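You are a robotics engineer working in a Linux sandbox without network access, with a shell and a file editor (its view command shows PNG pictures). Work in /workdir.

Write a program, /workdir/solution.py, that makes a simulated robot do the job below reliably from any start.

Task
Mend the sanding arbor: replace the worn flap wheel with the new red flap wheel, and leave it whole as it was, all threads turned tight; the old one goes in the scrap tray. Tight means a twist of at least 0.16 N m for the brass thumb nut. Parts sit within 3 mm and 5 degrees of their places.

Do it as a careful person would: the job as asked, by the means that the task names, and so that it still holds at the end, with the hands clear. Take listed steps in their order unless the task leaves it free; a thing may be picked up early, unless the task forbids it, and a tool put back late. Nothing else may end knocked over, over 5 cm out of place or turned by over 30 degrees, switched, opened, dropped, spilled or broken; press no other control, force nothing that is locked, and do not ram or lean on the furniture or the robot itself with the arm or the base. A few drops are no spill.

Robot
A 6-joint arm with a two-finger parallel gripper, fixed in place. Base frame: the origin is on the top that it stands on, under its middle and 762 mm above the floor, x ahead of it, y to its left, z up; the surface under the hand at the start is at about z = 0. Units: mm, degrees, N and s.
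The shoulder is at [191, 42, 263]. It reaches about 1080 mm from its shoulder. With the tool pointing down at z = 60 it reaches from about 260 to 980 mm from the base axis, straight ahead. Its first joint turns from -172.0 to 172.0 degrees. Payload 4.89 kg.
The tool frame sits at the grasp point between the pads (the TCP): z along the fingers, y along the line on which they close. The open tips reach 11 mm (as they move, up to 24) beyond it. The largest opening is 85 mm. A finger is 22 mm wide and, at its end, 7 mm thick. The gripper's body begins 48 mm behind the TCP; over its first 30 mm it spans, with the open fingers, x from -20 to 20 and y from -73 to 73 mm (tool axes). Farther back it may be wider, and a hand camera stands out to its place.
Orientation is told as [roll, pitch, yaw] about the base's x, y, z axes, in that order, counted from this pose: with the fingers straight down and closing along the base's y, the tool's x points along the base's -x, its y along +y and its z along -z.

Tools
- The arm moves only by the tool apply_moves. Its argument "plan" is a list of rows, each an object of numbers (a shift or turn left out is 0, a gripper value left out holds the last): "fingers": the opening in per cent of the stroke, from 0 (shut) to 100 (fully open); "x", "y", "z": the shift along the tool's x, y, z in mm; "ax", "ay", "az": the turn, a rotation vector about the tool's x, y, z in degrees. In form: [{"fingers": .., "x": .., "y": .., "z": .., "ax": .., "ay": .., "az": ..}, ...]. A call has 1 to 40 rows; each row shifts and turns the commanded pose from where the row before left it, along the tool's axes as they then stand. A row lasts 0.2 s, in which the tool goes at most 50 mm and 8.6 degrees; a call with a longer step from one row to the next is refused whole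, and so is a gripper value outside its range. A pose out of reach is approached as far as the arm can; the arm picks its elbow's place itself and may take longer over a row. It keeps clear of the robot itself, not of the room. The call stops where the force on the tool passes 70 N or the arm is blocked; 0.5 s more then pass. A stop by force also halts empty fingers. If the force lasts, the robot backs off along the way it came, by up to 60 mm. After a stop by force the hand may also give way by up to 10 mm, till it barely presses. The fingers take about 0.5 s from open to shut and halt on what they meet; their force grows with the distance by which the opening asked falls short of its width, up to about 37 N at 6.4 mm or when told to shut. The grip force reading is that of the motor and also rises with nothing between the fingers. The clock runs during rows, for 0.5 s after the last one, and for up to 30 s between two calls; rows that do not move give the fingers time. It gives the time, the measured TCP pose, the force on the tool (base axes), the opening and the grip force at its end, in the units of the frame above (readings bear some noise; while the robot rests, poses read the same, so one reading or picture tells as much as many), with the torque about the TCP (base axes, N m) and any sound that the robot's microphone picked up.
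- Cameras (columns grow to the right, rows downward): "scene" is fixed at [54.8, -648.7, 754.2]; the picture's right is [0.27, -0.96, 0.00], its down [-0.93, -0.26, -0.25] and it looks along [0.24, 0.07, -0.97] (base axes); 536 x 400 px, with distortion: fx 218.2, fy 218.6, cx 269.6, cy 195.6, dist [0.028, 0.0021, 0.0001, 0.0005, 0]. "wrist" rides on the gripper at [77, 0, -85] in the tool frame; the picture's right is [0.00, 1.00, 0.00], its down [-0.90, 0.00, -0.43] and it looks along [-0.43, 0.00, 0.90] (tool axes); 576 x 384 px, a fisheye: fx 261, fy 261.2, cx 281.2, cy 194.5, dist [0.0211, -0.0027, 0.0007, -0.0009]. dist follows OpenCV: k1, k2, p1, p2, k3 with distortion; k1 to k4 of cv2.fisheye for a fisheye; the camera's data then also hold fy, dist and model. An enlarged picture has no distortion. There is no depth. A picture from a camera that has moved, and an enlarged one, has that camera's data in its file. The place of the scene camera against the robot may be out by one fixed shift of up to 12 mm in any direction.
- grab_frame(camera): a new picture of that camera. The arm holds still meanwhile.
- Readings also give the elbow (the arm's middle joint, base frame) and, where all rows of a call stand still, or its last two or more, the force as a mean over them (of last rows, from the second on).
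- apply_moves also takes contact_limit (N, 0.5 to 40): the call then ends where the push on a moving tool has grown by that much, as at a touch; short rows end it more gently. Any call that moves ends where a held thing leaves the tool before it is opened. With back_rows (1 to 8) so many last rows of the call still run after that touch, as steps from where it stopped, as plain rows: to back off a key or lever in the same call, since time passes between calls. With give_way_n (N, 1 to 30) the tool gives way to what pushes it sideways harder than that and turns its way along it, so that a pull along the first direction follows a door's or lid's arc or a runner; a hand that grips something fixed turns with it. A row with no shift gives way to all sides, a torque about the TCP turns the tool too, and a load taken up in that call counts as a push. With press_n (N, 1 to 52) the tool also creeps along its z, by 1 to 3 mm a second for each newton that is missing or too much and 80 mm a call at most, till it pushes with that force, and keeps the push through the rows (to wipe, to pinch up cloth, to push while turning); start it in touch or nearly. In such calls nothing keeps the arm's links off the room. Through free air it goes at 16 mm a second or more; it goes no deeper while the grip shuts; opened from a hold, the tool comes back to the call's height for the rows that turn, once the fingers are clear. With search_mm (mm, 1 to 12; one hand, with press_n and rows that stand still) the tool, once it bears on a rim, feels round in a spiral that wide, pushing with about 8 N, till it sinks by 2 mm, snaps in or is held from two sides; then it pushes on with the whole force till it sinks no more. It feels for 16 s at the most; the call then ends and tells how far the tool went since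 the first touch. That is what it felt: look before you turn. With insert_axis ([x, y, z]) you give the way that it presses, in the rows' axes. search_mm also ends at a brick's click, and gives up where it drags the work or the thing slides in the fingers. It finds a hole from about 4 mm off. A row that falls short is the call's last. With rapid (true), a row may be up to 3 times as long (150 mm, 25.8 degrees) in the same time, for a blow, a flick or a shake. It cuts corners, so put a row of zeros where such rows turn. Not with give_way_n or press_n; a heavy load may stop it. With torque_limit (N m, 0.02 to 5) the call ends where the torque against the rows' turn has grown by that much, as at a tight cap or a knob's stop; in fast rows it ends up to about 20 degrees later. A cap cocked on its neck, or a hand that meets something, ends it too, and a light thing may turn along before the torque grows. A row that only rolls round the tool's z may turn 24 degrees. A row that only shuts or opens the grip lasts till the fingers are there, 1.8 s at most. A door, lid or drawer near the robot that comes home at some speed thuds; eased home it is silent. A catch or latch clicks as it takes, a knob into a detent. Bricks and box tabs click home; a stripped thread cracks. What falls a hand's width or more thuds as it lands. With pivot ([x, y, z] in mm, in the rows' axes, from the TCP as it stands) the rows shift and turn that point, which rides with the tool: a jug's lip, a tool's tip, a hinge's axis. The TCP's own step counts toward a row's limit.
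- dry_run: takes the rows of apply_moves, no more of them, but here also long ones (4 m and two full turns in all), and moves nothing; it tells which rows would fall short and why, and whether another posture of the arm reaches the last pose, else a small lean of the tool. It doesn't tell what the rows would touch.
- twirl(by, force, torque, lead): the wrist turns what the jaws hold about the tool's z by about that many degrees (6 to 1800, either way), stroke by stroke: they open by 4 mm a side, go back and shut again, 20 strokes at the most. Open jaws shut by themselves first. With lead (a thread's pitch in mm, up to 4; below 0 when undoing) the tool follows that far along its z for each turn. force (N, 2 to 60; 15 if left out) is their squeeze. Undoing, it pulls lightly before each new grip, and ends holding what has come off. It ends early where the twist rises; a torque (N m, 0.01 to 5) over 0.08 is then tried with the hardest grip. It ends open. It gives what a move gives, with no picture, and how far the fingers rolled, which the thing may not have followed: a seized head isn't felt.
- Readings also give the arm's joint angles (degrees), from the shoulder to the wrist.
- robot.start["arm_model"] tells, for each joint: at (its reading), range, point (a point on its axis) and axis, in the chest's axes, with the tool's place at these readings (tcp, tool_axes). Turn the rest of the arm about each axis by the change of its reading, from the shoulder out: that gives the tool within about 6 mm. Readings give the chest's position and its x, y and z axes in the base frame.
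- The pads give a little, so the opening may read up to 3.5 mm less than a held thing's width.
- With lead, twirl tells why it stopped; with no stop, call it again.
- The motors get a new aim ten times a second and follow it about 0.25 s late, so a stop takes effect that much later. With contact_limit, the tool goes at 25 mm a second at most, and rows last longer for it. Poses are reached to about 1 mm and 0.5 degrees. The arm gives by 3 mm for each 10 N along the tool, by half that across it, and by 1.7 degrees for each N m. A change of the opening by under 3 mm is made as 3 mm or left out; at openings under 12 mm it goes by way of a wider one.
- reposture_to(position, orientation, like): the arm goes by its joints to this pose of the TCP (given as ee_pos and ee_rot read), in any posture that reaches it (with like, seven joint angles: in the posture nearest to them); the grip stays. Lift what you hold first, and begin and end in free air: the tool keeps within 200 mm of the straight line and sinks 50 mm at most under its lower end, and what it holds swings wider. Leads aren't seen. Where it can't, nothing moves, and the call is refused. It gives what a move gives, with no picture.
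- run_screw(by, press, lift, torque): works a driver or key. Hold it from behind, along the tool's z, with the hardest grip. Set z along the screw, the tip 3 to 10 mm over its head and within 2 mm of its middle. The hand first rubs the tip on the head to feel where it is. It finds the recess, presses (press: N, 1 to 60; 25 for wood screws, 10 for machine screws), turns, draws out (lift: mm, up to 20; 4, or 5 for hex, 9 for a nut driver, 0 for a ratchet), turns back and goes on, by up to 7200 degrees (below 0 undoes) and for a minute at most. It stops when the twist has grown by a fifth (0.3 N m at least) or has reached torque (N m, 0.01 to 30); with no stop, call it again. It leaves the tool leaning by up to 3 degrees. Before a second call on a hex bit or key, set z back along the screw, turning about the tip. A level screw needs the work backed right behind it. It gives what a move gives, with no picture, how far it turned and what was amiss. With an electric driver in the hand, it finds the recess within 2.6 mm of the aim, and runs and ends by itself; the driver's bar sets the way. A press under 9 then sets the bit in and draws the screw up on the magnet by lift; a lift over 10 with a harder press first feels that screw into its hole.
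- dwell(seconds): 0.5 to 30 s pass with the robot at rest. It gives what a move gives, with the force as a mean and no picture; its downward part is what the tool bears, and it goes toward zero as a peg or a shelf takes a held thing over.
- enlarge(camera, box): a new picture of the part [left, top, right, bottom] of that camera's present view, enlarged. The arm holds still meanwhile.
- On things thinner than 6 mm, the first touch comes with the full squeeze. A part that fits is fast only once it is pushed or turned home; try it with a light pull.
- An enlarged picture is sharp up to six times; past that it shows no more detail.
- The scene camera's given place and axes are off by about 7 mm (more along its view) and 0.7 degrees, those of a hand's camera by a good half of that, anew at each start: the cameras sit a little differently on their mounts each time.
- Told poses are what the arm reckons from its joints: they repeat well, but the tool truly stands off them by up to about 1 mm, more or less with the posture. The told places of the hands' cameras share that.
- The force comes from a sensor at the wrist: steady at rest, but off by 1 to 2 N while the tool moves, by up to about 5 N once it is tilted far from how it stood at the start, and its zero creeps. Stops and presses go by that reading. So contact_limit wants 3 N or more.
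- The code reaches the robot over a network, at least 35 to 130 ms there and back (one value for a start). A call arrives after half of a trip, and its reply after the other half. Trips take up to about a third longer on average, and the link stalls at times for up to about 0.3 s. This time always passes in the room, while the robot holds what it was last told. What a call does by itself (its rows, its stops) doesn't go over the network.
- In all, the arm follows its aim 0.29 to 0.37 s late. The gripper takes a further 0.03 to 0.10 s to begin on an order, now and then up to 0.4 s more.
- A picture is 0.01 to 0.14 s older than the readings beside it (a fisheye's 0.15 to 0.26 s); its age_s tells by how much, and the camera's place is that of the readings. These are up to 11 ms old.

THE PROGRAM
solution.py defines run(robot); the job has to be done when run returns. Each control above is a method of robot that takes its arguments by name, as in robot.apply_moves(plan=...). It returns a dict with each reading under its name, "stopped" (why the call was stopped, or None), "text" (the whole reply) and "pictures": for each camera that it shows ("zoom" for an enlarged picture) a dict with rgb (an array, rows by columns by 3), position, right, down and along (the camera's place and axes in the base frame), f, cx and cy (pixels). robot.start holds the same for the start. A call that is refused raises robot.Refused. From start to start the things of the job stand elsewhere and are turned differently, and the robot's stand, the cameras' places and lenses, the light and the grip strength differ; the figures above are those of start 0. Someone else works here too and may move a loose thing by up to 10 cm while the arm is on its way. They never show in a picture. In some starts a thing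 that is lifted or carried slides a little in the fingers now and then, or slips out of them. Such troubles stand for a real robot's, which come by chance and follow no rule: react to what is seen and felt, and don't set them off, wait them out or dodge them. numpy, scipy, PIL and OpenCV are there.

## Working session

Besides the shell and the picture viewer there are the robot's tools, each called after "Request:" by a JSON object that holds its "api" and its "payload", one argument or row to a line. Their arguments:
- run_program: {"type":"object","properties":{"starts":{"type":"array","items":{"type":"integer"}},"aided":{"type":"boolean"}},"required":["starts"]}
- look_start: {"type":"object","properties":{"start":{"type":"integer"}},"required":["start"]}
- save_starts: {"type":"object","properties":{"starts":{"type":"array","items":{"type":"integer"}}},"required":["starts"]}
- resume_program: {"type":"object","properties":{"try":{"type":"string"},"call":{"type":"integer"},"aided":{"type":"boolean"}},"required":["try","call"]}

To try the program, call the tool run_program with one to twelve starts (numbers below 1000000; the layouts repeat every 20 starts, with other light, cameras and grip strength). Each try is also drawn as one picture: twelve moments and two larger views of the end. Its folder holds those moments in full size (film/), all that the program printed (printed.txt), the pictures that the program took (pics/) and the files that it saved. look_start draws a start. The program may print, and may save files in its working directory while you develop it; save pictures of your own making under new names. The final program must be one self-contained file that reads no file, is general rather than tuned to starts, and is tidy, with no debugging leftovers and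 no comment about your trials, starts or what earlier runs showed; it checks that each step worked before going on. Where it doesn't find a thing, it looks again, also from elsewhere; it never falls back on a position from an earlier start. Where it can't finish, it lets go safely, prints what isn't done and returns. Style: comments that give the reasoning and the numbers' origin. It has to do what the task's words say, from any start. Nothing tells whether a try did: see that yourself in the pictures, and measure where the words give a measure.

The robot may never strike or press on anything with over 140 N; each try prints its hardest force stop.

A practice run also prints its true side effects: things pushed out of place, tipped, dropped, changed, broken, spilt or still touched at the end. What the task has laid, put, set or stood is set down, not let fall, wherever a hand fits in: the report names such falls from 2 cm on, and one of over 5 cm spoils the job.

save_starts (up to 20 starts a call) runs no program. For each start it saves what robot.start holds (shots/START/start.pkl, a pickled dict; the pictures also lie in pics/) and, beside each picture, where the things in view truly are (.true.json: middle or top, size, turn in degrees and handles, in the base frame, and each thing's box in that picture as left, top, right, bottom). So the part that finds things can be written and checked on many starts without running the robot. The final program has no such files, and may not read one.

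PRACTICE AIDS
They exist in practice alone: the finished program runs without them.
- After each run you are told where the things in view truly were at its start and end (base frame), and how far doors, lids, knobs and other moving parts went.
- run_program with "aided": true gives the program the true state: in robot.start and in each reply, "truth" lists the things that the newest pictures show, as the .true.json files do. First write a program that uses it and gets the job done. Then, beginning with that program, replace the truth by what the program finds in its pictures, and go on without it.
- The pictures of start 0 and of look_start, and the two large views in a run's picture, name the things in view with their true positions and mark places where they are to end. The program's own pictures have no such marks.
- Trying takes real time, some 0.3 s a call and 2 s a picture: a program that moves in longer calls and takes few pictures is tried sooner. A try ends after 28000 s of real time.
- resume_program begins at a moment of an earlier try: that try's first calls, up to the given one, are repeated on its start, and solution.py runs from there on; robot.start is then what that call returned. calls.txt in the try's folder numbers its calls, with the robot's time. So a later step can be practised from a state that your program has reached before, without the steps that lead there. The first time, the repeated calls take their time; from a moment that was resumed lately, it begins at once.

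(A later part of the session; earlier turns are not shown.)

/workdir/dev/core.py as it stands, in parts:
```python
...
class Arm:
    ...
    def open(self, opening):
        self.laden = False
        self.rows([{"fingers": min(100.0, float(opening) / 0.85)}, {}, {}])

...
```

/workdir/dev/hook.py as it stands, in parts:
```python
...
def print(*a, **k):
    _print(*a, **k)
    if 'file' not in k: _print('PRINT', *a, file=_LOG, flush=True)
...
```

```bash
cd /workdir; grep -n "TOSS\|PRINT" runs/023_start12/log.txt; awk '/put_none/{}1' runs/023_start12/log.txt | sed -n '/something is in the way of/,+0p' ; grep -n -B22 -A40 "something is in the way of" runs/023_start12/log.txt | cut -c1-200
```

```text
31:TOSS fling brass thumb nut
33:PRINT brass thumb nut: the part slipped out of the fingers; looking again
54:TOSS flip clamping flange
56:PRINT clamping flange: the part slipped out of the fingers; looking again
74:TOSS flip worn flap wheel
76:PRINT worn flap wheel: the part slipped out of the fingers; looking again
140:TOSS edge red flap wheel
142:PRINT red flap wheel: the part slipped out of the fingers; looking again
213:PRINT brass thumb nut: something is in the way of the brass thumb nut; looking again
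218:PRINT brass thumb nut: the part slipped out of the fingers; looking again
233:PRINT brass thumb nut: the fingers met something on the way down to the brass thumb nut; looking again
246:PRINT brass thumb nut: the fingers met something on the way down to the brass thumb nut; looking again
291:PRINT done
PRINT brass thumb nut: something is in the way of the brass thumb nut; looking again
191-302 635.5 apply mount<_odd_mount [95.0 -719.6 133.6] [-0.2 -0.1 0.1] F [0.5 1.6 7.1] Mz 0.0 w 22.1 press_n=8 search_mm=4  [-0.6, 1.0, -6.0] stopped in row 5: it sank and bears again, or is held fr
192-303 637.0 apply open<let_go [95.0 -719.6 133.6] [-0.2 -0.1 0.1] F [0.1 -0.3 0.9] Mz 0.0 w 33.7     
193-304 638.3 apply let_go<mount [95.1 -719.5 168.2] [-0.2 -0.1 0.1] F [0.2 -0.1 -0.1] Mz -0.02 w 33.7     
194-306 640.6 apply close_look<inspect [146.8 -645.9 189.9] [-0.2 -0.1 0.1] F [0.1 -0.2 0.5] Mz -0.02 w 85.3     
195-309 642.7 apply close_look<inspect [146.1 -792.7 189.6] [0.0 0.0 0.1] F [0.3 -0.4 0.6] Mz 0.01 w 85.3     
196-    FIT inspect<locate clamping flange [307, 310] mid [94.8 -719.6 111.4] axis [-0.0 -0.0] t0.0 score 0.65 TRUE [95 -719 111] y95 t0 0.4s
197-312 645.0 apply close_look<inspect [89.8 -728.1 190.7] [-0.1 0.0 0.1] F [-0.3 0.5 0.3] Mz 0.0 w 85.3     
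198-315 651.1 apply close_look<inspect [96.6 -839.8 189.7] [-0.3 -0.2 179.9] F [0.0 0.2 0.2] Mz 0.0 w 85.3     
199-    FIT inspect<locate brass thumb nut [313, 316] mid [50.0 -839.3 26.7] axis [-57.3 -1.8] t90.0 score 0.54 TRUE [50 -839 27] y-88 t90 1.5s
200-318 658.6 apply plan_grip<pick [110.0 -839.1 190.1] [-0.2 0.2 -0.1] F [-0.1 -0.3 0.4] Mz 0.0 w 85.3     
201-322 660.7 apply reach_for<pick [46.2 -839.1 179.4] [0.2 -8.0 -0.1] F [0.4 -0.0 0.4] Mz 0.01 w 47.9     
202-323 665.6 apply reach_for<pick [45.3 -839.0 86.7] [0.1 -7.9 -0.1] F [0.2 -0.2 0.7] Mz 0.02 w 47.9 contact_limit=8    
203-    FIT confirm<reach_for brass thumb nut [324] mid [49.9 -839.4 26.7] axis [-57.3 -1.8] t90.0 score 0.67 TRUE [50 -839 27] y-88 t90 0.2s
204-325 667.3 apply reach_for<pick [46.2 -840.0 86.6] [0.0 -8.4 -0.1] F [0.1 0.1 0.3] Mz 0.01 w 47.9     
205-326 668.6 apply reach_for<pick [45.9 -839.6 86.7] [-0.3 -7.8 0.5] F [0.1 0.0 0.5] Mz -0.01 w 47.9     
206-327 671.5 apply reach_for<pick [45.6 -839.4 42.5] [0.2 -7.9 -0.1] F [0.5 0.2 0.7] Mz 0.0 w 47.9 contact_limit=6    
207-    FIT confirm<reach_for brass thumb nut [328] mid [50.0 -839.7 26.8] axis [-57.3 -1.8] t89.9 score 0.63 TRUE [50 -839 27] y-88 t90 0.2s
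208-329 677.9 apply shut<pick [45.5 -839.7 42.8] [0.0 -7.9 -0.2] F [-0.2 0.3 0.7] Mz -0.05 w 31.6     
209-330 679.3 apply pick<bring [45.9 -839.3 57.6] [0.3 -7.8 -0.1] F [0.1 -0.1 -1.8] Mz 0.01 w 31.6     
210-    FIT measure_in_hand<pick brass thumb nut [331] mid [49.9 -838.2 41.9] axis [-57.3 0.7] t90.0 score 0.67 TRUE [50 -838 41] y-91 t90 0.2s
211-334 686.0 apply set_down<park [117.8 -605.2 76.4] [-0.8 59.3 29.0] F [-1.9 -2.3 6.3] Mz -0.07 w 32.0     
212-335 687.1 apply set_down<park [118.8 -605.2 75.8] [-0.7 59.8 29.3] F [-0.5 0.2 1.9] Mz 0.02 w 32.0 contact_limit=5   stopped in row 2: the force on the tool changed by as much as was asked 
213:PRINT brass thumb nut: something is in the way of the brass thumb nut; looking again
214-336 692.3 apply sticks<recover [118.8 -605.5 175.2] [0.5 60.2 30.3] F [-1.1 -1.3 -1.9] Mz -0.06 w 31.6 contact_limit=10    
215-338 696.4 apply survey<recover [102.9 -717.9 329.9] [0.0 0.1 0.0] F [0.1 -0.6 -1.2] Mz 0.0 w 31.6     
216-342 702.5 apply set_down<park [189.2 -608.1 77.6] [-4.1 59.1 -63.0] F [3.6 0.1 5.3] Mz 0.22 w 41.5     
217-343 704.2 apply set_down<park [188.5 -605.5 58.6] [1.5 60.4 -58.8] F [2.3 1.3 2.5] Mz 0.0 w 8.2 contact_limit=5   stopped in row 4: the force on the tool changed by as much as was asked 
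218-PRINT brass thumb nut: the part slipped out of the fingers; looking again
219-344 706.2 apply open<recover [188.6 -605.2 59.0] [1.5 60.1 -58.9] F [1.7 -0.5 -0.5] Mz 0.13 w 39.4     
220-345 707.9 apply recover<bring [186.6 -608.0 173.9] [3.7 60.5 -57.0] F [0.9 -0.5 -0.1] Mz 0.07 w 39.4     
221-347 712.6 apply close_look<inspect [221.7 -481.9 190.4] [-0.2 0.0 0.1] F [0.4 -0.9 0.1] Mz 0.0 w 85.3     
222-350 715.1 apply close_look<inspect [223.3 -709.9 189.5] [0.1 0.1 0.1] F [0.2 -0.7 0.8] Mz -0.01 w 85.3     
223-    FIT inspect<locate brass thumb nut [348, 351] mid [191.4 -595.2 19.8] axis [-0.0 -0.0] t0.0 score 0.37 TRUE [191 -595 20] y-143 t0 3.4s
224-353 724.5 apply close_look<inspect [241.4 -595.7 189.1] [0.1 0.1 179.8] F [0.2 -0.7 0.2] Mz 0.01 w 85.3     
225-356 730.5 apply close_look<inspect [128.7 -594.7 189.5] [0.0 0.2 -0.1] F [0.8 -0.7 0.1] Mz 0.0 w 85.3     
226-    FIT inspect<locate brass thumb nut [348, 351, 354, 357] mid [191.3 -595.3 19.9] axis [-0.0 0.0] t0.0 score 0.45 TRUE [191 -595 20] y-143 t0 0.8s
227-359 733.3 apply plan_grip<pick [244.8 -595.6 190.3] [0.0 0.2 -0.2] F [0.5 -0.6 0.2] Mz 0.01 w 85.3     
228-363 735.9 apply reach_for<pick [191.0 -595.4 179.6] [-0.1 -0.3 20.0] F [0.7 -0.2 0.8] Mz 0.0 w 47.3     
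229-364 741.3 apply reach_for<pick [191.2 -595.2 72.0] [-0.1 -0.3 20.0] F [0.3 -0.3 0.5] Mz 0.03 w 47.3 contact_limit=8    
230-    FIT confirm<reach_for brass thumb nut [365] mid [191.7 -595.2 19.5] axis [-0.0 0.0] t0.0 score 0.33 TRUE [191 -595 20] y-143 t0 0.2s
231-366 743.0 apply reach_for<pick [191.3 -595.2 72.0] [0.2 0.1 20.0] F [0.4 -0.5 0.3] Mz 0.02 w 47.3     
232-367 744.8 apply reach_for<pick [192.2 -595.5 55.2] [0.0 0.2 20.0] F [-0.9 -0.9 1.8] Mz -0.01 w 47.6 contact_limit=6   stopped in row 4: the force on the tool changed by as much as was asked 
233-PRINT brass thumb nut: the fingers met something on the way down to the brass thumb nut; looking again
234-368 746.3 apply open<recover [192.1 -595.5 55.5] [0.0 0.2 19.9] F [-0.7 -0.6 1.3] Mz 0.0 w 55.8     
235-369 748.0 apply recover<bring [192.4 -594.7 174.7] [0.0 0.2 20.0] F [0.1 0.5 0.4] Mz 0.01 w 55.8     
236-371 749.9 apply close_look<inspect [229.0 -481.6 189.2] [0.0 0.0 0.2] F [0.2 -0.0 0.3] Mz -0.01 w 85.3     
237-374 752.4 apply close_look<inspect [229.8 -709.4 190.4] [0.0 0.0 0.3] F [0.5 -0.3 0.5] Mz 0.01 w 85.3     
238-    FIT inspect<locate brass thumb nut [372, 375] mid [191.3 -595.3 19.5] axis [-0.0 0.0] t0.0 score 0.54 TRUE [191 -595 20] y-143 t0 0.4s
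239-377 754.9 apply plan_grip<pick [244.9 -595.6 190.2] [0.0 0.0 -0.2] F [0.2 0.1 0.2] Mz 0.01 w 85.3     
240-381 757.4 apply reach_for<pick [191.5 -595.1 180.2] [0.1 -0.2 -20.0] F [0.1 -0.3 0.9] Mz 0.01 w 47.3     
241-382 762.8 apply reach_for<pick [190.9 -595.4 71.6] [0.0 0.4 -19.9] F [0.4 -0.3 1.2] Mz -0.01 w 47.3 contact_limit=8    
242-    FIT confirm<reach_for brass thumb nut [383] mid [191.8 -595.2 19.5] axis [-0.0 0.0] t0.0 score 0.57 TRUE [191 -595 20] y-143 t0 0.2s
243-384 764.5 apply reach_for<pick [191.4 -595.7 71.6] [0.1 -0.1 -19.9] F [0.1 -0.1 0.8] Mz 0.01 w 47.3     
244-385 765.8 apply reach_for<pick [191.5 -594.9 71.1] [-0.3 -0.2 -20.4] F [0.5 -0.5 0.9] Mz 0.01 w 47.3     
245-386 768.0 apply reach_for<pick [192.4 -595.7 44.3] [-0.2 -0.2 -20.0] F [-0.2 -0.5 1.3] Mz 0.01 w 47.6 contact_limit=6   stopped in row 5: the force on the tool changed by as much as was asked 
246-PRINT brass thumb nut: the fingers met something on the way down to the brass thumb nut; looking again
247-387 769.5 apply open<recover [192.3 -595.7 44.6] [-0.2 -0.2 -20.0] F [-0.1 -0.4 1.2] Mz -0.01 w 55.8     
248-388 771.3 apply recover<bring [192.2 -596.4 175.1] [-0.2 -0.2 -20.0] F [0.5 0.3 0.7] Mz -0.02 w 55.8     
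249-390 773.1 apply close_look<inspect [229.7 -480.6 190.3] [0.2 0.1 0.2] F [0.3 0.1 0.5] Mz -0.04 w 85.3     
250-393 775.6 apply close_look<inspect [228.9 -709.0 189.8] [0.0 -0.2 -0.3] F [0.5 -0.8 0.3] Mz 0.0 w 85.3     
251-    FIT inspect<locate brass thumb nut [391, 394] mid [195.3 -589.1 19.7] axis [0.0 0.0] t0.0 score 0.63 TRUE [195 -589 20] y-142 t0 0.4s
252-396 778.0 apply plan_grip<pick [244.3 -589.2 190.5] [0.0 -0.2 0.2] F [0.4 0.1 0.2] Mz 0.0 w 85.3     
253-400 781.5 apply reach_for<pick [195.4 -589.4 180.3] [0.1 -0.1 60.0] F [0.9 -0.3 0.3] Mz 0.01 w 47.3     
```

View /workdir/runs/023_start12/film.png

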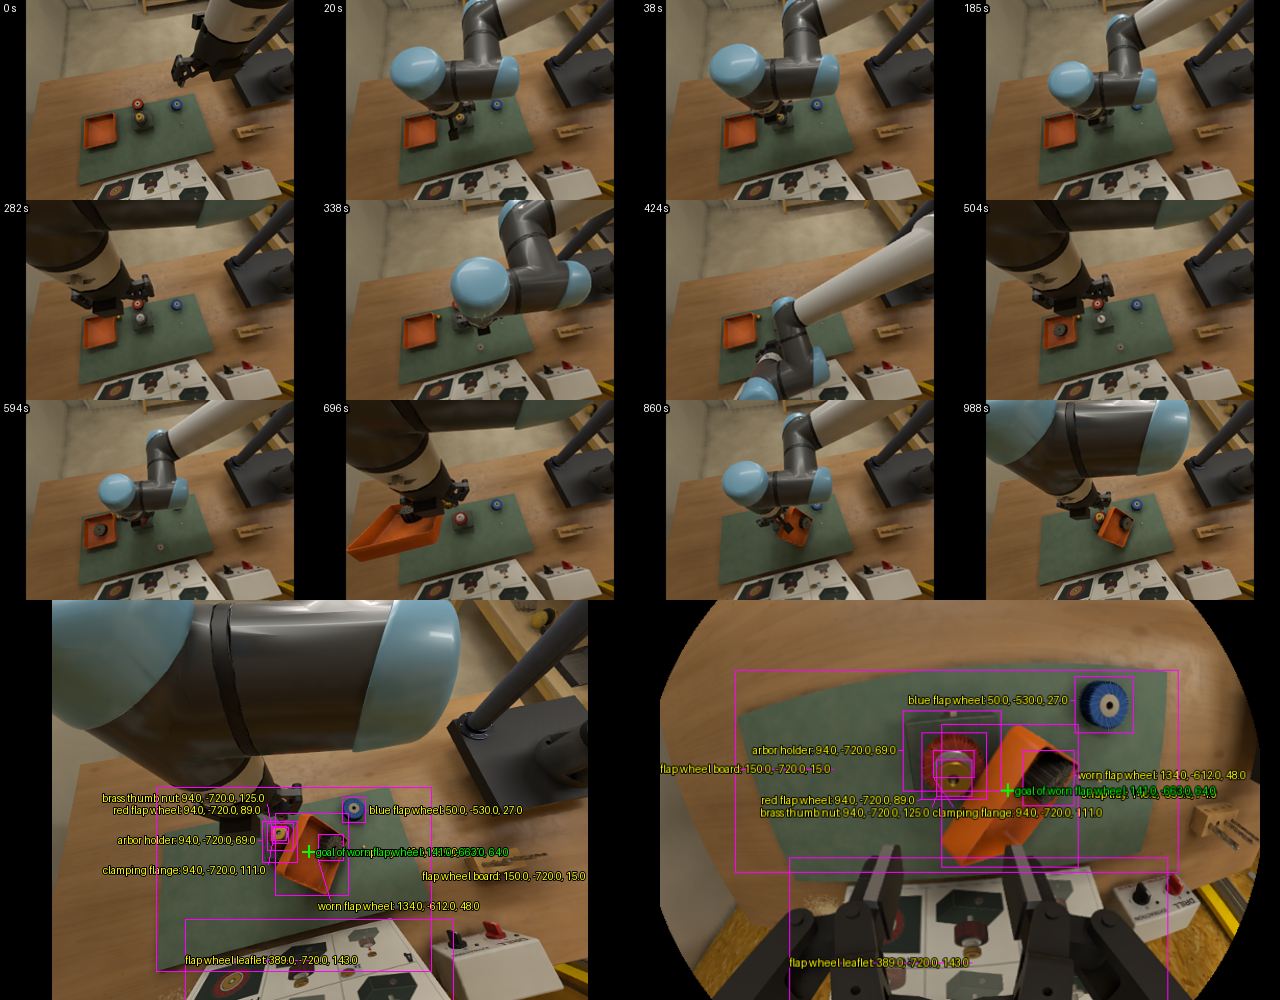

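```bash
cd /workdir; n=$(grep -n "PRINT brass thumb nut: the part slipped" runs/023_start2/log.txt | tail -1 | cut -d: -f1); sed -n "$((n-22)),$((n+75))p" runs/023_start2/log.txt | grep -v close_look | cut -c1-190
```

```text
515 963.7 apply set_down<park [204.9 -622.3 77.2] [-0.3 59.8 179.6] F [-0.2 -2.5 1.8] Mz 0.22 w 29.3     
516 966.2 apply set_down<park [205.1 -622.2 42.3] [-0.4 59.8 179.6] F [-0.2 -2.2 2.2] Mz 0.27 w 29.3 contact_limit=5    
517 968.3 apply set_down<park [205.1 -622.5 35.5] [0.4 60.1 -179.7] F [-0.6 -2.4 3.0] Mz 0.27 w 29.3 contact_limit=4   stopped in row 7: the force on the tool changed by as much as was asked
518 969.9 apply open<let_go [205.2 -622.3 35.5] [0.4 60.1 179.8] F [-0.6 -2.4 2.8] Mz 0.3 w 41.2     
519 971.2 apply let_go<set_down [205.0 -622.5 70.6] [0.5 60.1 179.9] F [-0.2 -2.1 2.7] Mz 0.28 w 41.2     
    FIT inspect<locate brass thumb nut [522, 525] mid [225.1 -619.5 27.4] axis [57.3 -0.1] t90.0 score 0.32 TRUE [226 -619 27] y-90 t90 3.0s
    FIT inspect<locate brass thumb nut [522, 525, 528, 531] mid [225.1 -619.2 27.3] axis [57.3 -0.0] t90.0 score 0.43 TRUE [226 -619 27] y-90 t90 2.8s
533 1001.8 apply plan_grip<pick [285.7 -619.6 189.7] [-0.1 0.0 -0.6] F [0.4 0.0 0.1] Mz 0.0 w 85.3     
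537 1008.1 apply reach_for<pick [228.2 -619.0 180.4] [0.0 -4.2 -179.9] F [0.3 0.1 -0.1] Mz 0.0 w 47.3     
538 1013.0 apply reach_for<pick [228.1 -619.7 86.6] [-0.2 -3.8 179.6] F [0.1 0.3 -0.0] Mz 0.02 w 47.3 contact_limit=8    
    FIT confirm<reach_for brass thumb nut [539] mid [225.0 -618.8 26.7] axis [57.3 -0.0] t90.0 score 0.62 TRUE [226 -619 27] y-90 t90 0.2s
540 1014.6 apply reach_for<pick [227.8 -618.7 86.6] [0.0 -4.2 179.6] F [0.0 0.4 -0.1] Mz 0.02 w 47.3     
541 1017.4 apply reach_for<pick [228.5 -619.3 42.7] [0.2 -3.6 179.6] F [0.0 0.3 0.2] Mz 0.01 w 47.3 contact_limit=6    
    FIT confirm<reach_for brass thumb nut [542] mid [225.3 -619.1 26.8] axis [57.3 -0.0] t90.0 score 0.65 TRUE [226 -619 27] y-90 t90 0.2s
543 1019.2 apply shut<pick [228.5 -619.3 42.8] [0.2 -3.6 179.6] F [-0.0 0.3 0.3] Mz 0.01 w 29.9     
544 1020.5 apply pick<bring [228.6 -619.3 57.6] [0.2 -3.6 179.6] F [0.1 0.5 -0.9] Mz 0.01 w 29.9     
    FIT measure_in_hand<pick brass thumb nut [545] mid [225.7 -619.2 42.2] axis [57.3 -0.2] t90.1 score 0.67 TRUE [226 -619 42] y-90 t90 0.2s
548 1025.0 apply set_down<park [366.6 -591.2 174.6] [-0.4 -0.4 -96.5] F [0.0 0.0 -0.1] Mz 0.0 w 0.0    stopped in row 16: the held thing left the tool 
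PRINT brass thumb nut: the part slipped out of the fingers; looking again
549 1026.5 apply open<recover [366.7 -591.2 174.6] [-0.4 -0.4 -96.5] F [-0.3 -0.0 0.0] Mz 0.01 w 40.0     
    FIT inspect<locate brass thumb nut [552, 555] mid [322.7 -640.9 26.5] axis [22.8 42.5] t122.7 score -0.00 TRUE [316 -665 20] y69 t180 2.7s
557 1037.9 apply survey<surveys [249.6 -719.7 329.8] [-0.1 -0.1 0.1] F [-0.0 0.3 0.0] Mz 0.0 w 85.3     
    FIT inspect<locate brass thumb nut [561, 564] mid [315.4 -665.3 20.1] axis [-0.0 -0.0] t180.0 score 0.53 TRUE [316 -665 20] y69 t180 0.4s
566 1045.4 apply plan_grip<pick [375.8 -665.3 189.9] [-0.1 0.4 -0.4] F [-0.1 0.7 -0.2] Mz 0.01 w 85.3     
570 1052.1 apply reach_for<pick [322.8 -658.3 179.3] [0.2 -39.8 -140.5] F [-0.5 2.3 -0.2] Mz 0.18 w 48.1     
571 1057.5 apply reach_for<pick [323.6 -658.4 72.5] [0.0 -40.2 -140.3] F [0.0 1.9 -0.5] Mz 0.13 w 48.1 contact_limit=8    
    FIT confirm<reach_for brass thumb nut [572] mid [316.7 -664.5 19.6] axis [-0.1 -0.0] t179.9 score 0.68 TRUE [316 -665 20] y69 t180 0.2s
573 1059.1 apply reach_for<pick [324.5 -658.0 71.3] [0.0 -40.2 -140.3] F [0.1 2.0 -0.6] Mz 0.15 w 48.1     
574 1061.5 apply reach_for<pick [325.2 -657.9 39.7] [0.2 -39.7 -139.9] F [0.1 2.1 -0.4] Mz 0.16 w 48.1 contact_limit=6    
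    FIT confirm<reach_for brass thumb nut [575] mid [317.7 -663.6 19.6] axis [-0.1 -0.0] t179.9 score 0.63 TRUE [316 -665 20] y69 t180 0.2s
576 1063.3 apply shut<pick [325.2 -658.0 39.8] [0.2 -39.8 -139.9] F [0.1 1.9 -0.2] Mz 0.14 w 29.9     
577 1064.6 apply pick<bring [325.0 -657.7 54.3] [0.2 -39.7 -140.0] F [-0.1 2.5 -1.3] Mz 0.17 w 29.9     
    FIT measure_in_hand<pick brass thumb nut [578] mid [317.4 -664.0 34.2] axis [-0.0 0.0] t180.0 score 0.64 TRUE [316 -665 34] y69 t180 0.2s
581 1074.3 apply set_down<park [275.3 -580.9 175.9] [0.3 52.7 29.9] F [-0.4 2.1 -1.2] Mz 0.24 w 29.6     
582 1076.4 apply set_down<park [275.2 -581.3 75.9] [0.0 60.0 29.6] F [-0.8 2.1 -1.4] Mz 0.29 w 29.6     
583 1078.9 apply set_down<park [273.7 -580.8 41.5] [0.0 60.0 29.6] F [-0.9 2.5 -1.5] Mz 0.35 w 29.6 contact_limit=5    
584 1081.0 apply set_down<park [273.9 -581.1 35.5] [0.0 60.1 29.6] F [-0.8 2.4 -0.2] Mz 0.31 w 29.6 contact_limit=4   stopped in row 7: the force on the tool changed by as much as was asked 
585 1082.5 apply open<let_go [273.9 -581.1 35.5] [0.0 60.1 29.6] F [-0.8 2.7 -0.7] Mz 0.33 w 41.5     
586 1083.8 apply let_go<set_down [274.1 -581.4 69.8] [0.0 60.1 29.6] F [-1.1 2.8 -1.0] Mz 0.32 w 41.5     
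    FIT inspect<locate brass thumb nut [589, 592] mid [235.1 -562.7 27.7] axis [-50.5 -27.0] t90.0 score 0.38 TRUE [236 -563 27] y118 t90 2.8s
    FIT inspect<locate brass thumb nut [589, 592, 595, 598] mid [235.1 -562.5 27.6] axis [-50.5 -27.0] t90.0 score 0.43 TRUE [236 -563 27] y118 t90 2.2s
600 1109.8 apply plan_grip<pick [295.4 -563.0 190.1] [0.0 -0.3 -0.2] F [0.7 -0.0 -0.0] Mz 0.0 w 85.3     
604 1113.6 apply reach_for<pick [224.2 -568.6 180.3] [0.5 -40.1 28.9] F [0.1 -1.9 1.1] Mz 0.18 w 47.3     
605 1118.5 apply reach_for<pick [223.9 -568.5 86.0] [-0.1 -40.0 29.8] F [-0.3 -2.4 1.2] Mz 0.17 w 47.3 contact_limit=8    
    FIT confirm<reach_for brass thumb nut [606] mid [234.3 -563.1 26.6] axis [-50.5 -27.0] t90.0 score 0.65 TRUE [236 -563 27] y118 t90 0.2s
607 1120.1 apply reach_for<pick [224.4 -569.5 85.8] [-0.1 -40.1 29.8] F [-0.4 -2.2 1.2] Mz 0.18 w 47.3     
608 1121.4 apply reach_for<pick [222.8 -569.2 85.8] [-0.1 -40.0 29.8] F [-0.4 -2.2 1.3] Mz 0.18 w 47.3     
609 1123.3 apply reach_for<pick [222.9 -569.3 65.3] [0.0 -40.1 29.7] F [-1.1 -2.4 2.0] Mz 0.15 w 47.3 contact_limit=6   stopped in row 4: the force on the tool changed by as much as was aske
PRINT brass thumb nut: the fingers met something on the way down to the brass thumb nut; looking again
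610 1124.8 apply open<recover [222.9 -569.3 65.3] [0.0 -40.1 29.7] F [-0.6 -2.1 1.2] Mz 0.16 w 55.1     
611 1126.5 apply recover<bring [223.4 -568.7 174.9] [0.0 -40.0 29.8] F [-0.2 -2.0 1.8] Mz 0.2 w 55.1     
    FIT inspect<locate brass thumb nut [614, 617] mid [235.0 -562.4 27.2] axis [-50.6 -26.9] t90.0 score 0.37 TRUE [236 -563 27] y118 t90 2.6s
    FIT inspect<locate brass thumb nut [614, 617, 620, 623] mid [235.0 -562.3 27.3] axis [-50.6 -26.9] t90.0 score 0.44 TRUE [236 -563 27] y118 t90 2.3s
625 1151.0 apply plan_grip<pick [294.3 -562.4 189.3] [0.1 0.0 -0.3] F [0.5 0.2 0.3] Mz 0.0 w 85.3     
629 1154.9 apply reach_for<pick [224.1 -569.3 180.5] [-0.2 -40.1 29.9] F [-0.1 -2.0 1.4] Mz 0.17 w 47.3     
630 1159.8 apply reach_for<pick [224.0 -567.8 86.3] [-0.2 -40.0 29.9] F [-0.4 -2.5 1.5] Mz 0.19 w 47.3 contact_limit=8    
    FIT confirm<reach_for brass thumb nut [631] mid [234.1 -563.2 26.6] axis [-50.6 -26.9] t90.0 score 0.65 TRUE [236 -563 27] y118 t90 0.2s
632 1161.4 apply reach_for<pick [223.6 -569.1 86.3] [0.5 -39.6 29.5] F [-0.4 -2.5 1.3] Mz 0.21 w 47.3     
633 1163.2 apply reach_for<pick [222.5 -569.8 65.2] [0.0 -40.1 29.8] F [-1.0 -2.5 2.8] Mz 0.17 w 47.3 contact_limit=6   stopped in row 4: the force on the tool changed by as much as was aske
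PRINT brass thumb nut: the fingers met something on the way down to the brass thumb nut; looking again
634 1164.7 apply open<recover [222.4 -569.8 65.2] [0.0 -40.1 29.8] F [-0.5 -2.2 1.7] Mz 0.16 w 55.1     
635 1166.5 apply recover<bring [222.9 -568.9 174.9] [0.0 -40.1 29.8] F [-0.1 -2.0 1.4] Mz 0.17 w 55.1     
    FIT inspect<locate brass thumb nut [638, 641] mid [234.9 -562.9 27.2] axis [-50.6 -26.9] t90.0 score 0.38 TRUE [236 -563 27] y118 t90 2.8s
    FIT inspect<locate brass thumb nut [638, 641, 644, 647] mid [234.9 -562.7 27.2] axis [-50.6 -27.0] t90.0 score 0.44 TRUE [236 -563 27] y118 t90 2.3s
649 1191.1 apply plan_grip<pick [295.4 -563.2 189.1] [-0.3 0.2 -0.5] F [0.7 0.1 0.1] Mz 0.0 w 85.3     
653 1194.6 apply reach_for<pick [222.0 -563.8 180.3] [0.1 -40.0 -0.1] F [0.5 -1.5 2.0] Mz 0.14 w 47.3     
654 1199.5 apply reach_for<pick [223.1 -563.9 85.7] [0.2 -40.0 -0.6] F [-0.1 -1.4 2.3] Mz 0.14 w 47.3 contact_limit=8    
    FIT confirm<reach_for brass thumb nut [655] mid [234.1 -562.8 26.6] axis [-50.6 -27.0] t90.0 score 0.51 TRUE [236 -563 27] y118 t90 0.2s
656 1201.1 apply reach_for<pick [221.8 -563.2 85.6] [0.1 -40.0 -0.6] F [0.1 -1.4 2.1] Mz 0.16 w 47.3     
657 1203.0 apply reach_for<pick [221.7 -563.4 65.1] [0.3 -40.2 -0.5] F [-0.2 -0.9 3.5] Mz 0.13 w 47.6 contact_limit=6   stopped in row 4: the force on the tool changed by as much as was aske
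PRINT brass thumb nut: the fingers met something on the way down to the brass thumb nut; looking again
658 1204.4 apply open<recover [221.7 -563.4 65.1] [0.2 -40.1 -0.4] F [-0.1 -1.4 2.3] Mz 0.17 w 55.7     
659 1206.1 apply recover<bring [222.4 -562.6 174.8] [-0.2 -40.0 0.0] F [0.4 -0.9 2.3] Mz 0.13 w 55.7     
    FIT inspect<locate brass thumb nut [662, 665] mid [235.0 -562.6 27.2] axis [-50.6 -26.9] t90.0 score 0.36 TRUE [236 -563 27] y118 t90 2.8s
```

```bash
cd /workdir; n=$(grep -n "TOSS.*worn" runs/023_start109/log.txt | tail -1 | cut -d: -f1); sed -n "$((n)),$((n+140))p" runs/023_start109/log.txt | grep  "FIT\|survey" | cut -c1-170 | head -50
```

```text
    FIT inspect<locate worn flap wheel [130, 133] mid [277.8 -614.3 98.2] axis [-30.5 48.5] t90.0 score 0.06 TRUE [279 -601 81] y-49 t92 4.9s
135 372.9 apply survey<surveys [252.5 -619.5 330.4] [-0.2 0.1 -0.7] F [0.6 -0.1 -0.3] Mz -0.04 w 84.8     
    FIT inspect<locate worn flap wheel [139, 142] mid [158.0 -704.3 13.4] axis [-0.0 -0.0] t0.0 score 0.17 TRUE [279 -601 81] y-49 t92 4.1s
    FIT inspect<locate worn flap wheel [139, 142, 145, 148] mid [158.2 -704.0 13.0] axis [-0.0 -0.0] t0.0 score 0.21 TRUE [279 -601 81] y-49 t92 7.2s
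150 406.4 apply survey<surveys [272.1 -619.2 328.5] [0.4 -0.2 179.4] F [0.1 -0.2 -0.2] Mz -0.03 w 84.8     
    FIT inspect<locate worn flap wheel [154, 157] mid [356.1 -652.3 52.4] axis [-57.3 0.2] t90.0 score -0.00 TRUE [279 -601 81] y-49 t92 4.3s
    FIT inspect<locate worn flap wheel [160, 163] mid [490.7 -4.6 55.3] axis [0.0 -0.0] t0.0 score -0.03 TRUE [279 -601 81] y-49 t92 4.3s
165 434.4 apply survey<surveys [205.7 -471.3 330.5] [0.0 0.0 -0.8] F [0.8 -0.5 0.0] Mz -0.03 w 84.8     
    FIT inspect<locate worn flap wheel [169, 172] mid [199.4 -429.7 27.6] axis [-0.0 0.0] t0.0 score 0.60 TRUE [279 -601 81] y-49 t92 0.5s
    FIT inspect<locate worn flap wheel [175, 178] mid [473.6 -513.5 32.9] axis [-52.3 -4.0] t113.8 score 0.11 TRUE [279 -601 81] y-49 t92 4.2s
    FIT inspect<locate worn flap wheel [175, 178, 181, 184] mid [485.6 -499.7 25.5] axis [-57.3 -0.0] t90.0 score 0.06 TRUE [279 -601 81] y-49 t92 7.9s
186 470.8 apply survey<surveys [200.3 -770.0 329.4] [0.0 0.1 -0.8] F [0.5 -0.1 0.6] Mz -0.04 w 84.8     
    FIT inspect<locate worn flap wheel [190, 193] mid [161.4 -425.0 43.3] axis [57.3 -0.2] t90.0 score 0.09 TRUE [279 -601 81] y-49 t92 4.1s
    FIT inspect<locate worn flap wheel [196, 199] mid [484.2 -688.0 47.0] axis [-34.0 -46.1] t90.0 score 0.07 TRUE [279 -601 81] y-49 t92 4.3s
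    FIT inspect<locate worn flap wheel [202, 205] mid [505.9 -444.5 33.7] axis [21.0 51.8] t77.1 score 0.08 TRUE [279 -601 81] y-49 t92 4.2s
207 502.0 apply survey<surveys [102.6 -620.0 328.3] [0.2 0.1 -0.3] F [0.3 -0.6 0.0] Mz -0.02 w 84.8     
    FIT inspect<locate worn flap wheel [211, 214] mid [499.7 -611.6 31.5] axis [-30.3 -48.6] t90.0 score 0.07 TRUE [279 -601 81] y-49 t92 4.0s
    FIT inspect<locate worn flap wheel [217, 220] mid [191.4 -853.5 47.2] axis [50.7 0.0] t117.9 score 0.08 TRUE [279 -601 81] y-49 t92 3.9s
    FIT inspect<locate worn flap wheel [223, 226] mid [277.3 -612.9 60.2] axis [-45.4 -35.0] t90.0 score 0.15 TRUE [279 -601 81] y-49 t92 3.8s
    FIT inspect<locate worn flap wheel [223, 226, 229, 232] mid [279.2 -600.3 80.7] axis [43.8 37.0] t90.1 score 0.31 TRUE [279 -601 81] y-49 t92 7.7s
234 550.2 apply survey<surveys [251.8 -620.3 330.1] [0.1 -0.1 -0.6] F [0.9 0.3 0.3] Mz -0.03 w 84.8     
    FIT confirm<reach_for worn flap wheel [243] mid [278.8 -600.6 80.8] axis [43.8 36.9] t90.2 score 0.36 TRUE [279 -601 81] y-49 t92 0.2s
    FIT confirm<reach_for worn flap wheel [246] mid [278.8 -600.6 81.0] axis [43.9 36.9] t90.2 score 0.39 TRUE [279 -601 81] y-49 t92 0.2s
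    FIT measure_in_hand<pick worn flap wheel [249] mid [277.8 -601.1 95.8] axis [44.2 36.4] t91.3 score 0.49 TRUE [279 -601 95] y-50 t91 0.2s
```

```bash
cd /workdir; n=$(grep -n "FIT measure_in_hand<pick worn" runs/023_start109/log.txt | tail -1 | cut -d: -f1); sed -n "$((n-8)),$((n+12))p" runs/023_start109/log.txt | cut -c1-190; echo ...;  sed -n "$((n+12)),\$p" runs/023_start109/log.txt | grep  "FIT\|survey\|PRINT" | cut -c1-150 | head -30; tail -3 runs/023_start109/log.txt | cut -c1-200; cat runs/023_start109/printed.txt | tail -3
```

```text
241 555.7 apply reach_for<pick [275.4 -603.7 180.2] [-0.4 -20.1 39.7] F [0.9 0.7 0.4] Mz 0.0 w 75.9     
242 557.8 apply reach_for<pick [275.6 -603.6 154.7] [0.4 -19.9 39.5] F [0.1 0.4 0.2] Mz -0.01 w 75.9 contact_limit=8    
    FIT confirm<reach_for worn flap wheel [243] mid [278.8 -600.6 80.8] axis [43.8 36.9] t90.2 score 0.36 TRUE [279 -601 81] y-49 t92 0.2s
244 559.4 apply reach_for<pick [274.6 -604.0 154.6] [-0.3 -20.1 39.2] F [0.6 0.3 0.7] Mz 0.02 w 75.9     
245 562.8 apply reach_for<pick [275.3 -603.7 94.5] [-0.3 -20.1 39.2] F [-0.3 0.9 0.0] Mz -0.04 w 75.9 contact_limit=6    
    FIT confirm<reach_for worn flap wheel [246] mid [278.8 -600.6 81.0] axis [43.9 36.9] t90.2 score 0.39 TRUE [279 -601 81] y-49 t92 0.2s
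247 565.2 apply shut<pick [275.3 -603.9 94.6] [-0.1 -20.0 39.1] F [-0.3 1.3 2.2] Mz -0.04 w 58.1     
248 566.4 apply pick<bring [275.3 -603.6 109.3] [-0.1 -19.9 39.1] F [0.5 1.2 -0.7] Mz -0.04 w 58.1     
    FIT measure_in_hand<pick worn flap wheel [249] mid [277.8 -601.1 95.8] axis [44.2 36.4] t91.3 score 0.49 TRUE [279 -601 95] y-50 t91 0.2s
252 576.0 apply set_down<park [306.1 -359.3 175.8] [-0.4 30.4 179.4] F [-0.6 0.8 0.0] Mz -0.02 w 58.1     
253 578.6 apply set_down<park [304.5 -359.1 77.3] [-0.5 59.6 178.9] F [0.5 0.9 -0.4] Mz -0.06 w 58.1     
254 581.0 apply set_down<park [307.2 -359.9 43.2] [0.0 60.7 179.4] F [0.1 0.4 0.8] Mz 0.11 w 58.1 contact_limit=5    
255 582.8 apply set_down<park [306.4 -360.3 38.1] [-0.2 61.0 179.3] F [-0.1 0.9 2.1] Mz 0.01 w 58.1 contact_limit=4   stopped in row 6: the force on the tool changed by as much as was asked 
256 584.3 apply open<let_go [306.4 -360.4 38.1] [-0.1 61.0 179.3] F [-0.0 1.1 1.6] Mz -0.01 w 70.0     
257 585.5 apply let_go<set_down [306.4 -360.1 73.5] [-0.1 61.0 179.3] F [0.6 1.0 0.4] Mz 0.05 w 70.0     
PRINT the worn flap wheel wasn't found. Not done: put the worn wheel in the tray, put on the red wheel, put on the flange, put on the nut, tighten the nut
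...
256 584.3 apply open<let_go [306.4 -360.4 38.1] [-0.1 61.0 179.3] F [-0.0 1.1 1.6] Mz -0.01 w 70.0     
257 585.5 apply let_go<set_down [306.4 -360.1 73.5] [-0.1 61.0 179.3] F [0.6 1.0 0.4] Mz 0.05 w 70.0     
PRINT the worn flap wheel wasn't found. Not done: put the worn wheel in the tray, put on the red wheel, put on the flange, put on the nut, tighten the nut
clamping flange: the part slipped out of the fingers; looking again
worn flap wheel: the part slipped out of the fingers; looking again
the worn flap wheel wasn't found. Not done: put the worn wheel in the tray, put on the red wheel, put on the flange, put on the nut, tighten the nut
```

View /workdir/runs/023_start109/film.png

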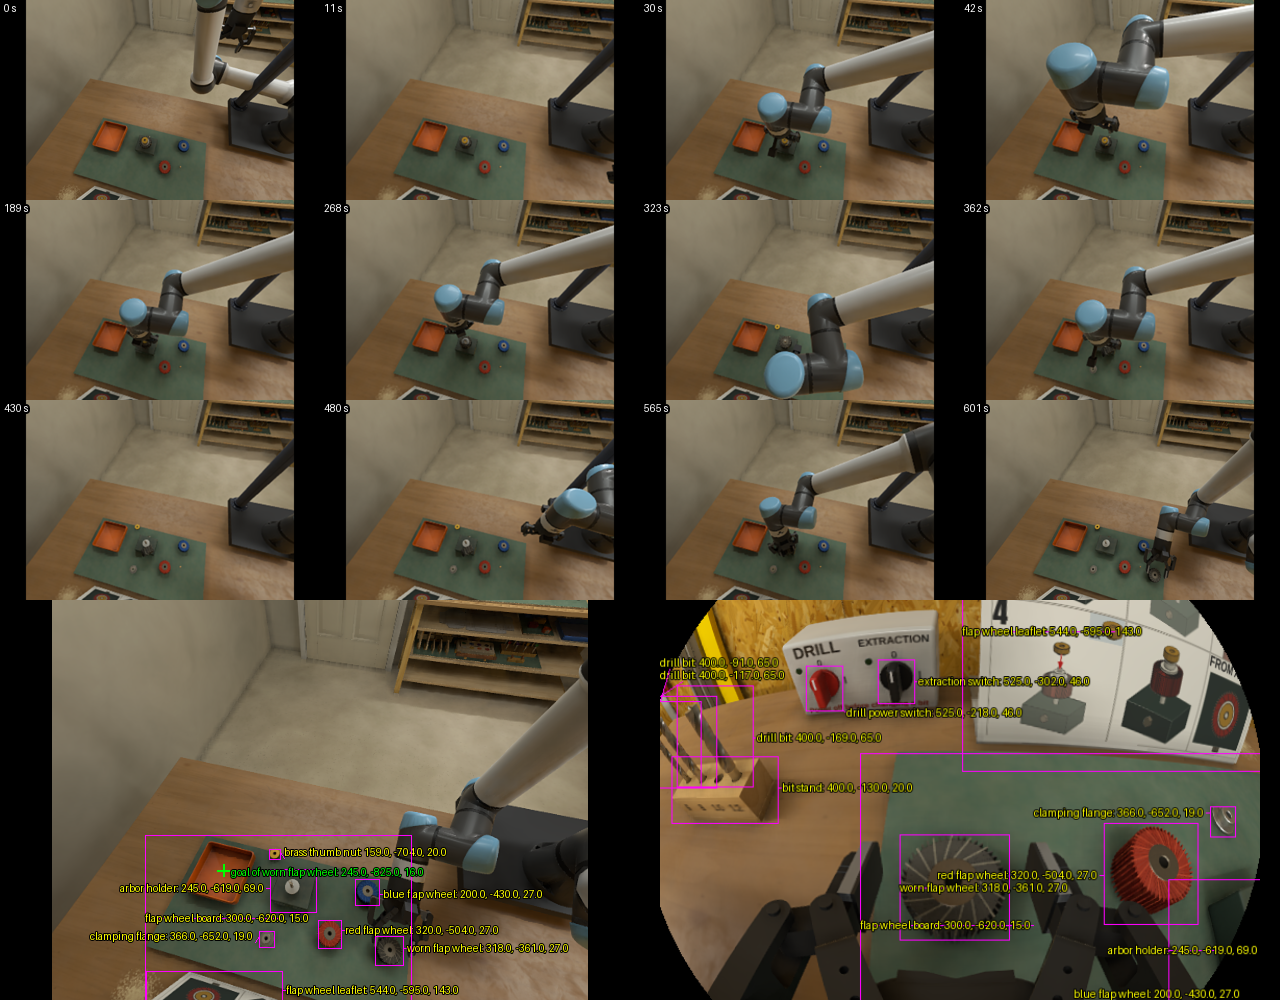

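```bash
cd /workdir; python - <<'E'
import glob,re
for f in sorted(glob.glob('runs/0[01][0-9]_*/log.txt')+glob.glob('runs/022*/log.txt')+glob.glob('runs/023*/log.txt')):
    if f[5:8] in('018','019','020','021'): continue
    L=open(f).read().split('\n')
    for i,l in enumerate(L):
        if l.startswith('PRINT') and 'slipped' in l and not any('TOSS' in x for x in L[i-3:i]):
            name=l[6:].split(':')[0]
            prev=L[i-1]
            nxt=[re.search(r'TRUE.*t\d+',x)[0] for x in L[i:i+40] if 'FIT' in x and name in x and 'TRUE' in x][:2]
            print(f[5:-8],name[-6:],' '.join(prev.split()[3:7]),re.search(r'stopped in row \d+',prev)[0][11:] if 'stopped in' in prev else '',nxt[-1:])
E
```

```text
013_start5 flange pick<bring [194.7 -669.1 162.8] row 7 ['TRUE [195 -670 111] y-90 t0']
013_start5 flange pick<bring [195.4 -668.6 179.7] row 3 ['TRUE [195 -669 111] y-91 t0']
013_start5 flange lower_onto<park [210.0 -553.9 180.2] row 5 ['TRUE [210 -548 19] y-92 t0']
014_start16 flange set_down<park [305.7 -582.0 174.5] row 6 ['TRUE [298 -580 19] y-63 t0']
014_start2 mb nut set_down<park [241.1 -607.4 50.7] row 6 ['TRUE [256 -601 20] y-133 t0']
014_start5 t done set_down<park [203.7 -648.6 301.4] row 2 []
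015_start12 mb nut sticks<pick [94.6 -720.4 167.9] row 5 ['TRUE [95 -719 132] y-113 t0']
015_start5 mb nut set_down<park [193.6 -558.7 175.2] row 7 ['TRUE [234 -579 27] y-53 t90']
015_start5 mb nut set_down<park [244.8 -572.0 175.8] row 5 ['TRUE [251 -581 20] y-92 t180']
016_start23 mb nut _toss<_odd_park [189.9 -658.6 175.3] row 5 ['TRUE [195 -670 132] y-105 t0']
022_start107 flange set_down<park [299.3 -688.8 168.3] row 8 ['TRUE [287 -694 19] y-115 t0']
022_start107  wheel mount<bring [141.5 -634.4 174.5] row 6 ['TRUE [119 -619 27] y162 t0']
022_start14 mb nut set_down<park [132.7 -561.9 80.0] row 13 ['TRUE [133 -561 20] y-130 t0']
022_start14 flange pick<bring [172.2 -693.6 54.6] row 3 ['TRUE [155 -693 19] y-106 t0']
023_start12 mb nut set_down<park [188.5 -605.5 58.6] row 4 ['TRUE [191 -595 20] y-143 t0']
023_start2 flange set_down<park [250.4 -608.8 175.5] row 5 ['TRUE [285 -561 19] y33 t0']
023_start2 mb nut set_down<park [366.6 -591.2 174.6] row 16 ['TRUE [316 -665 20] y69 t180']
023_start23  wheel set_down<park [292.4 -648.8 175.6] row 4 ['TRUE [291 -680 41] y81 t90']
023_start23  wheel set_down<park [241.5 -430.4 90.9] row 28 ['TRUE [247 -448 27] y100 t0']
023_start64 mb nut _toss<_odd_park [207.3 -656.8 177.7] row 5 ['TRUE [195 -670 132] y-129 t0']
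023_start64  wheel sticks<recover [96.7 -706.7 130.2] row 16 ['TRUE [91 -729 25] y124 t158']
```

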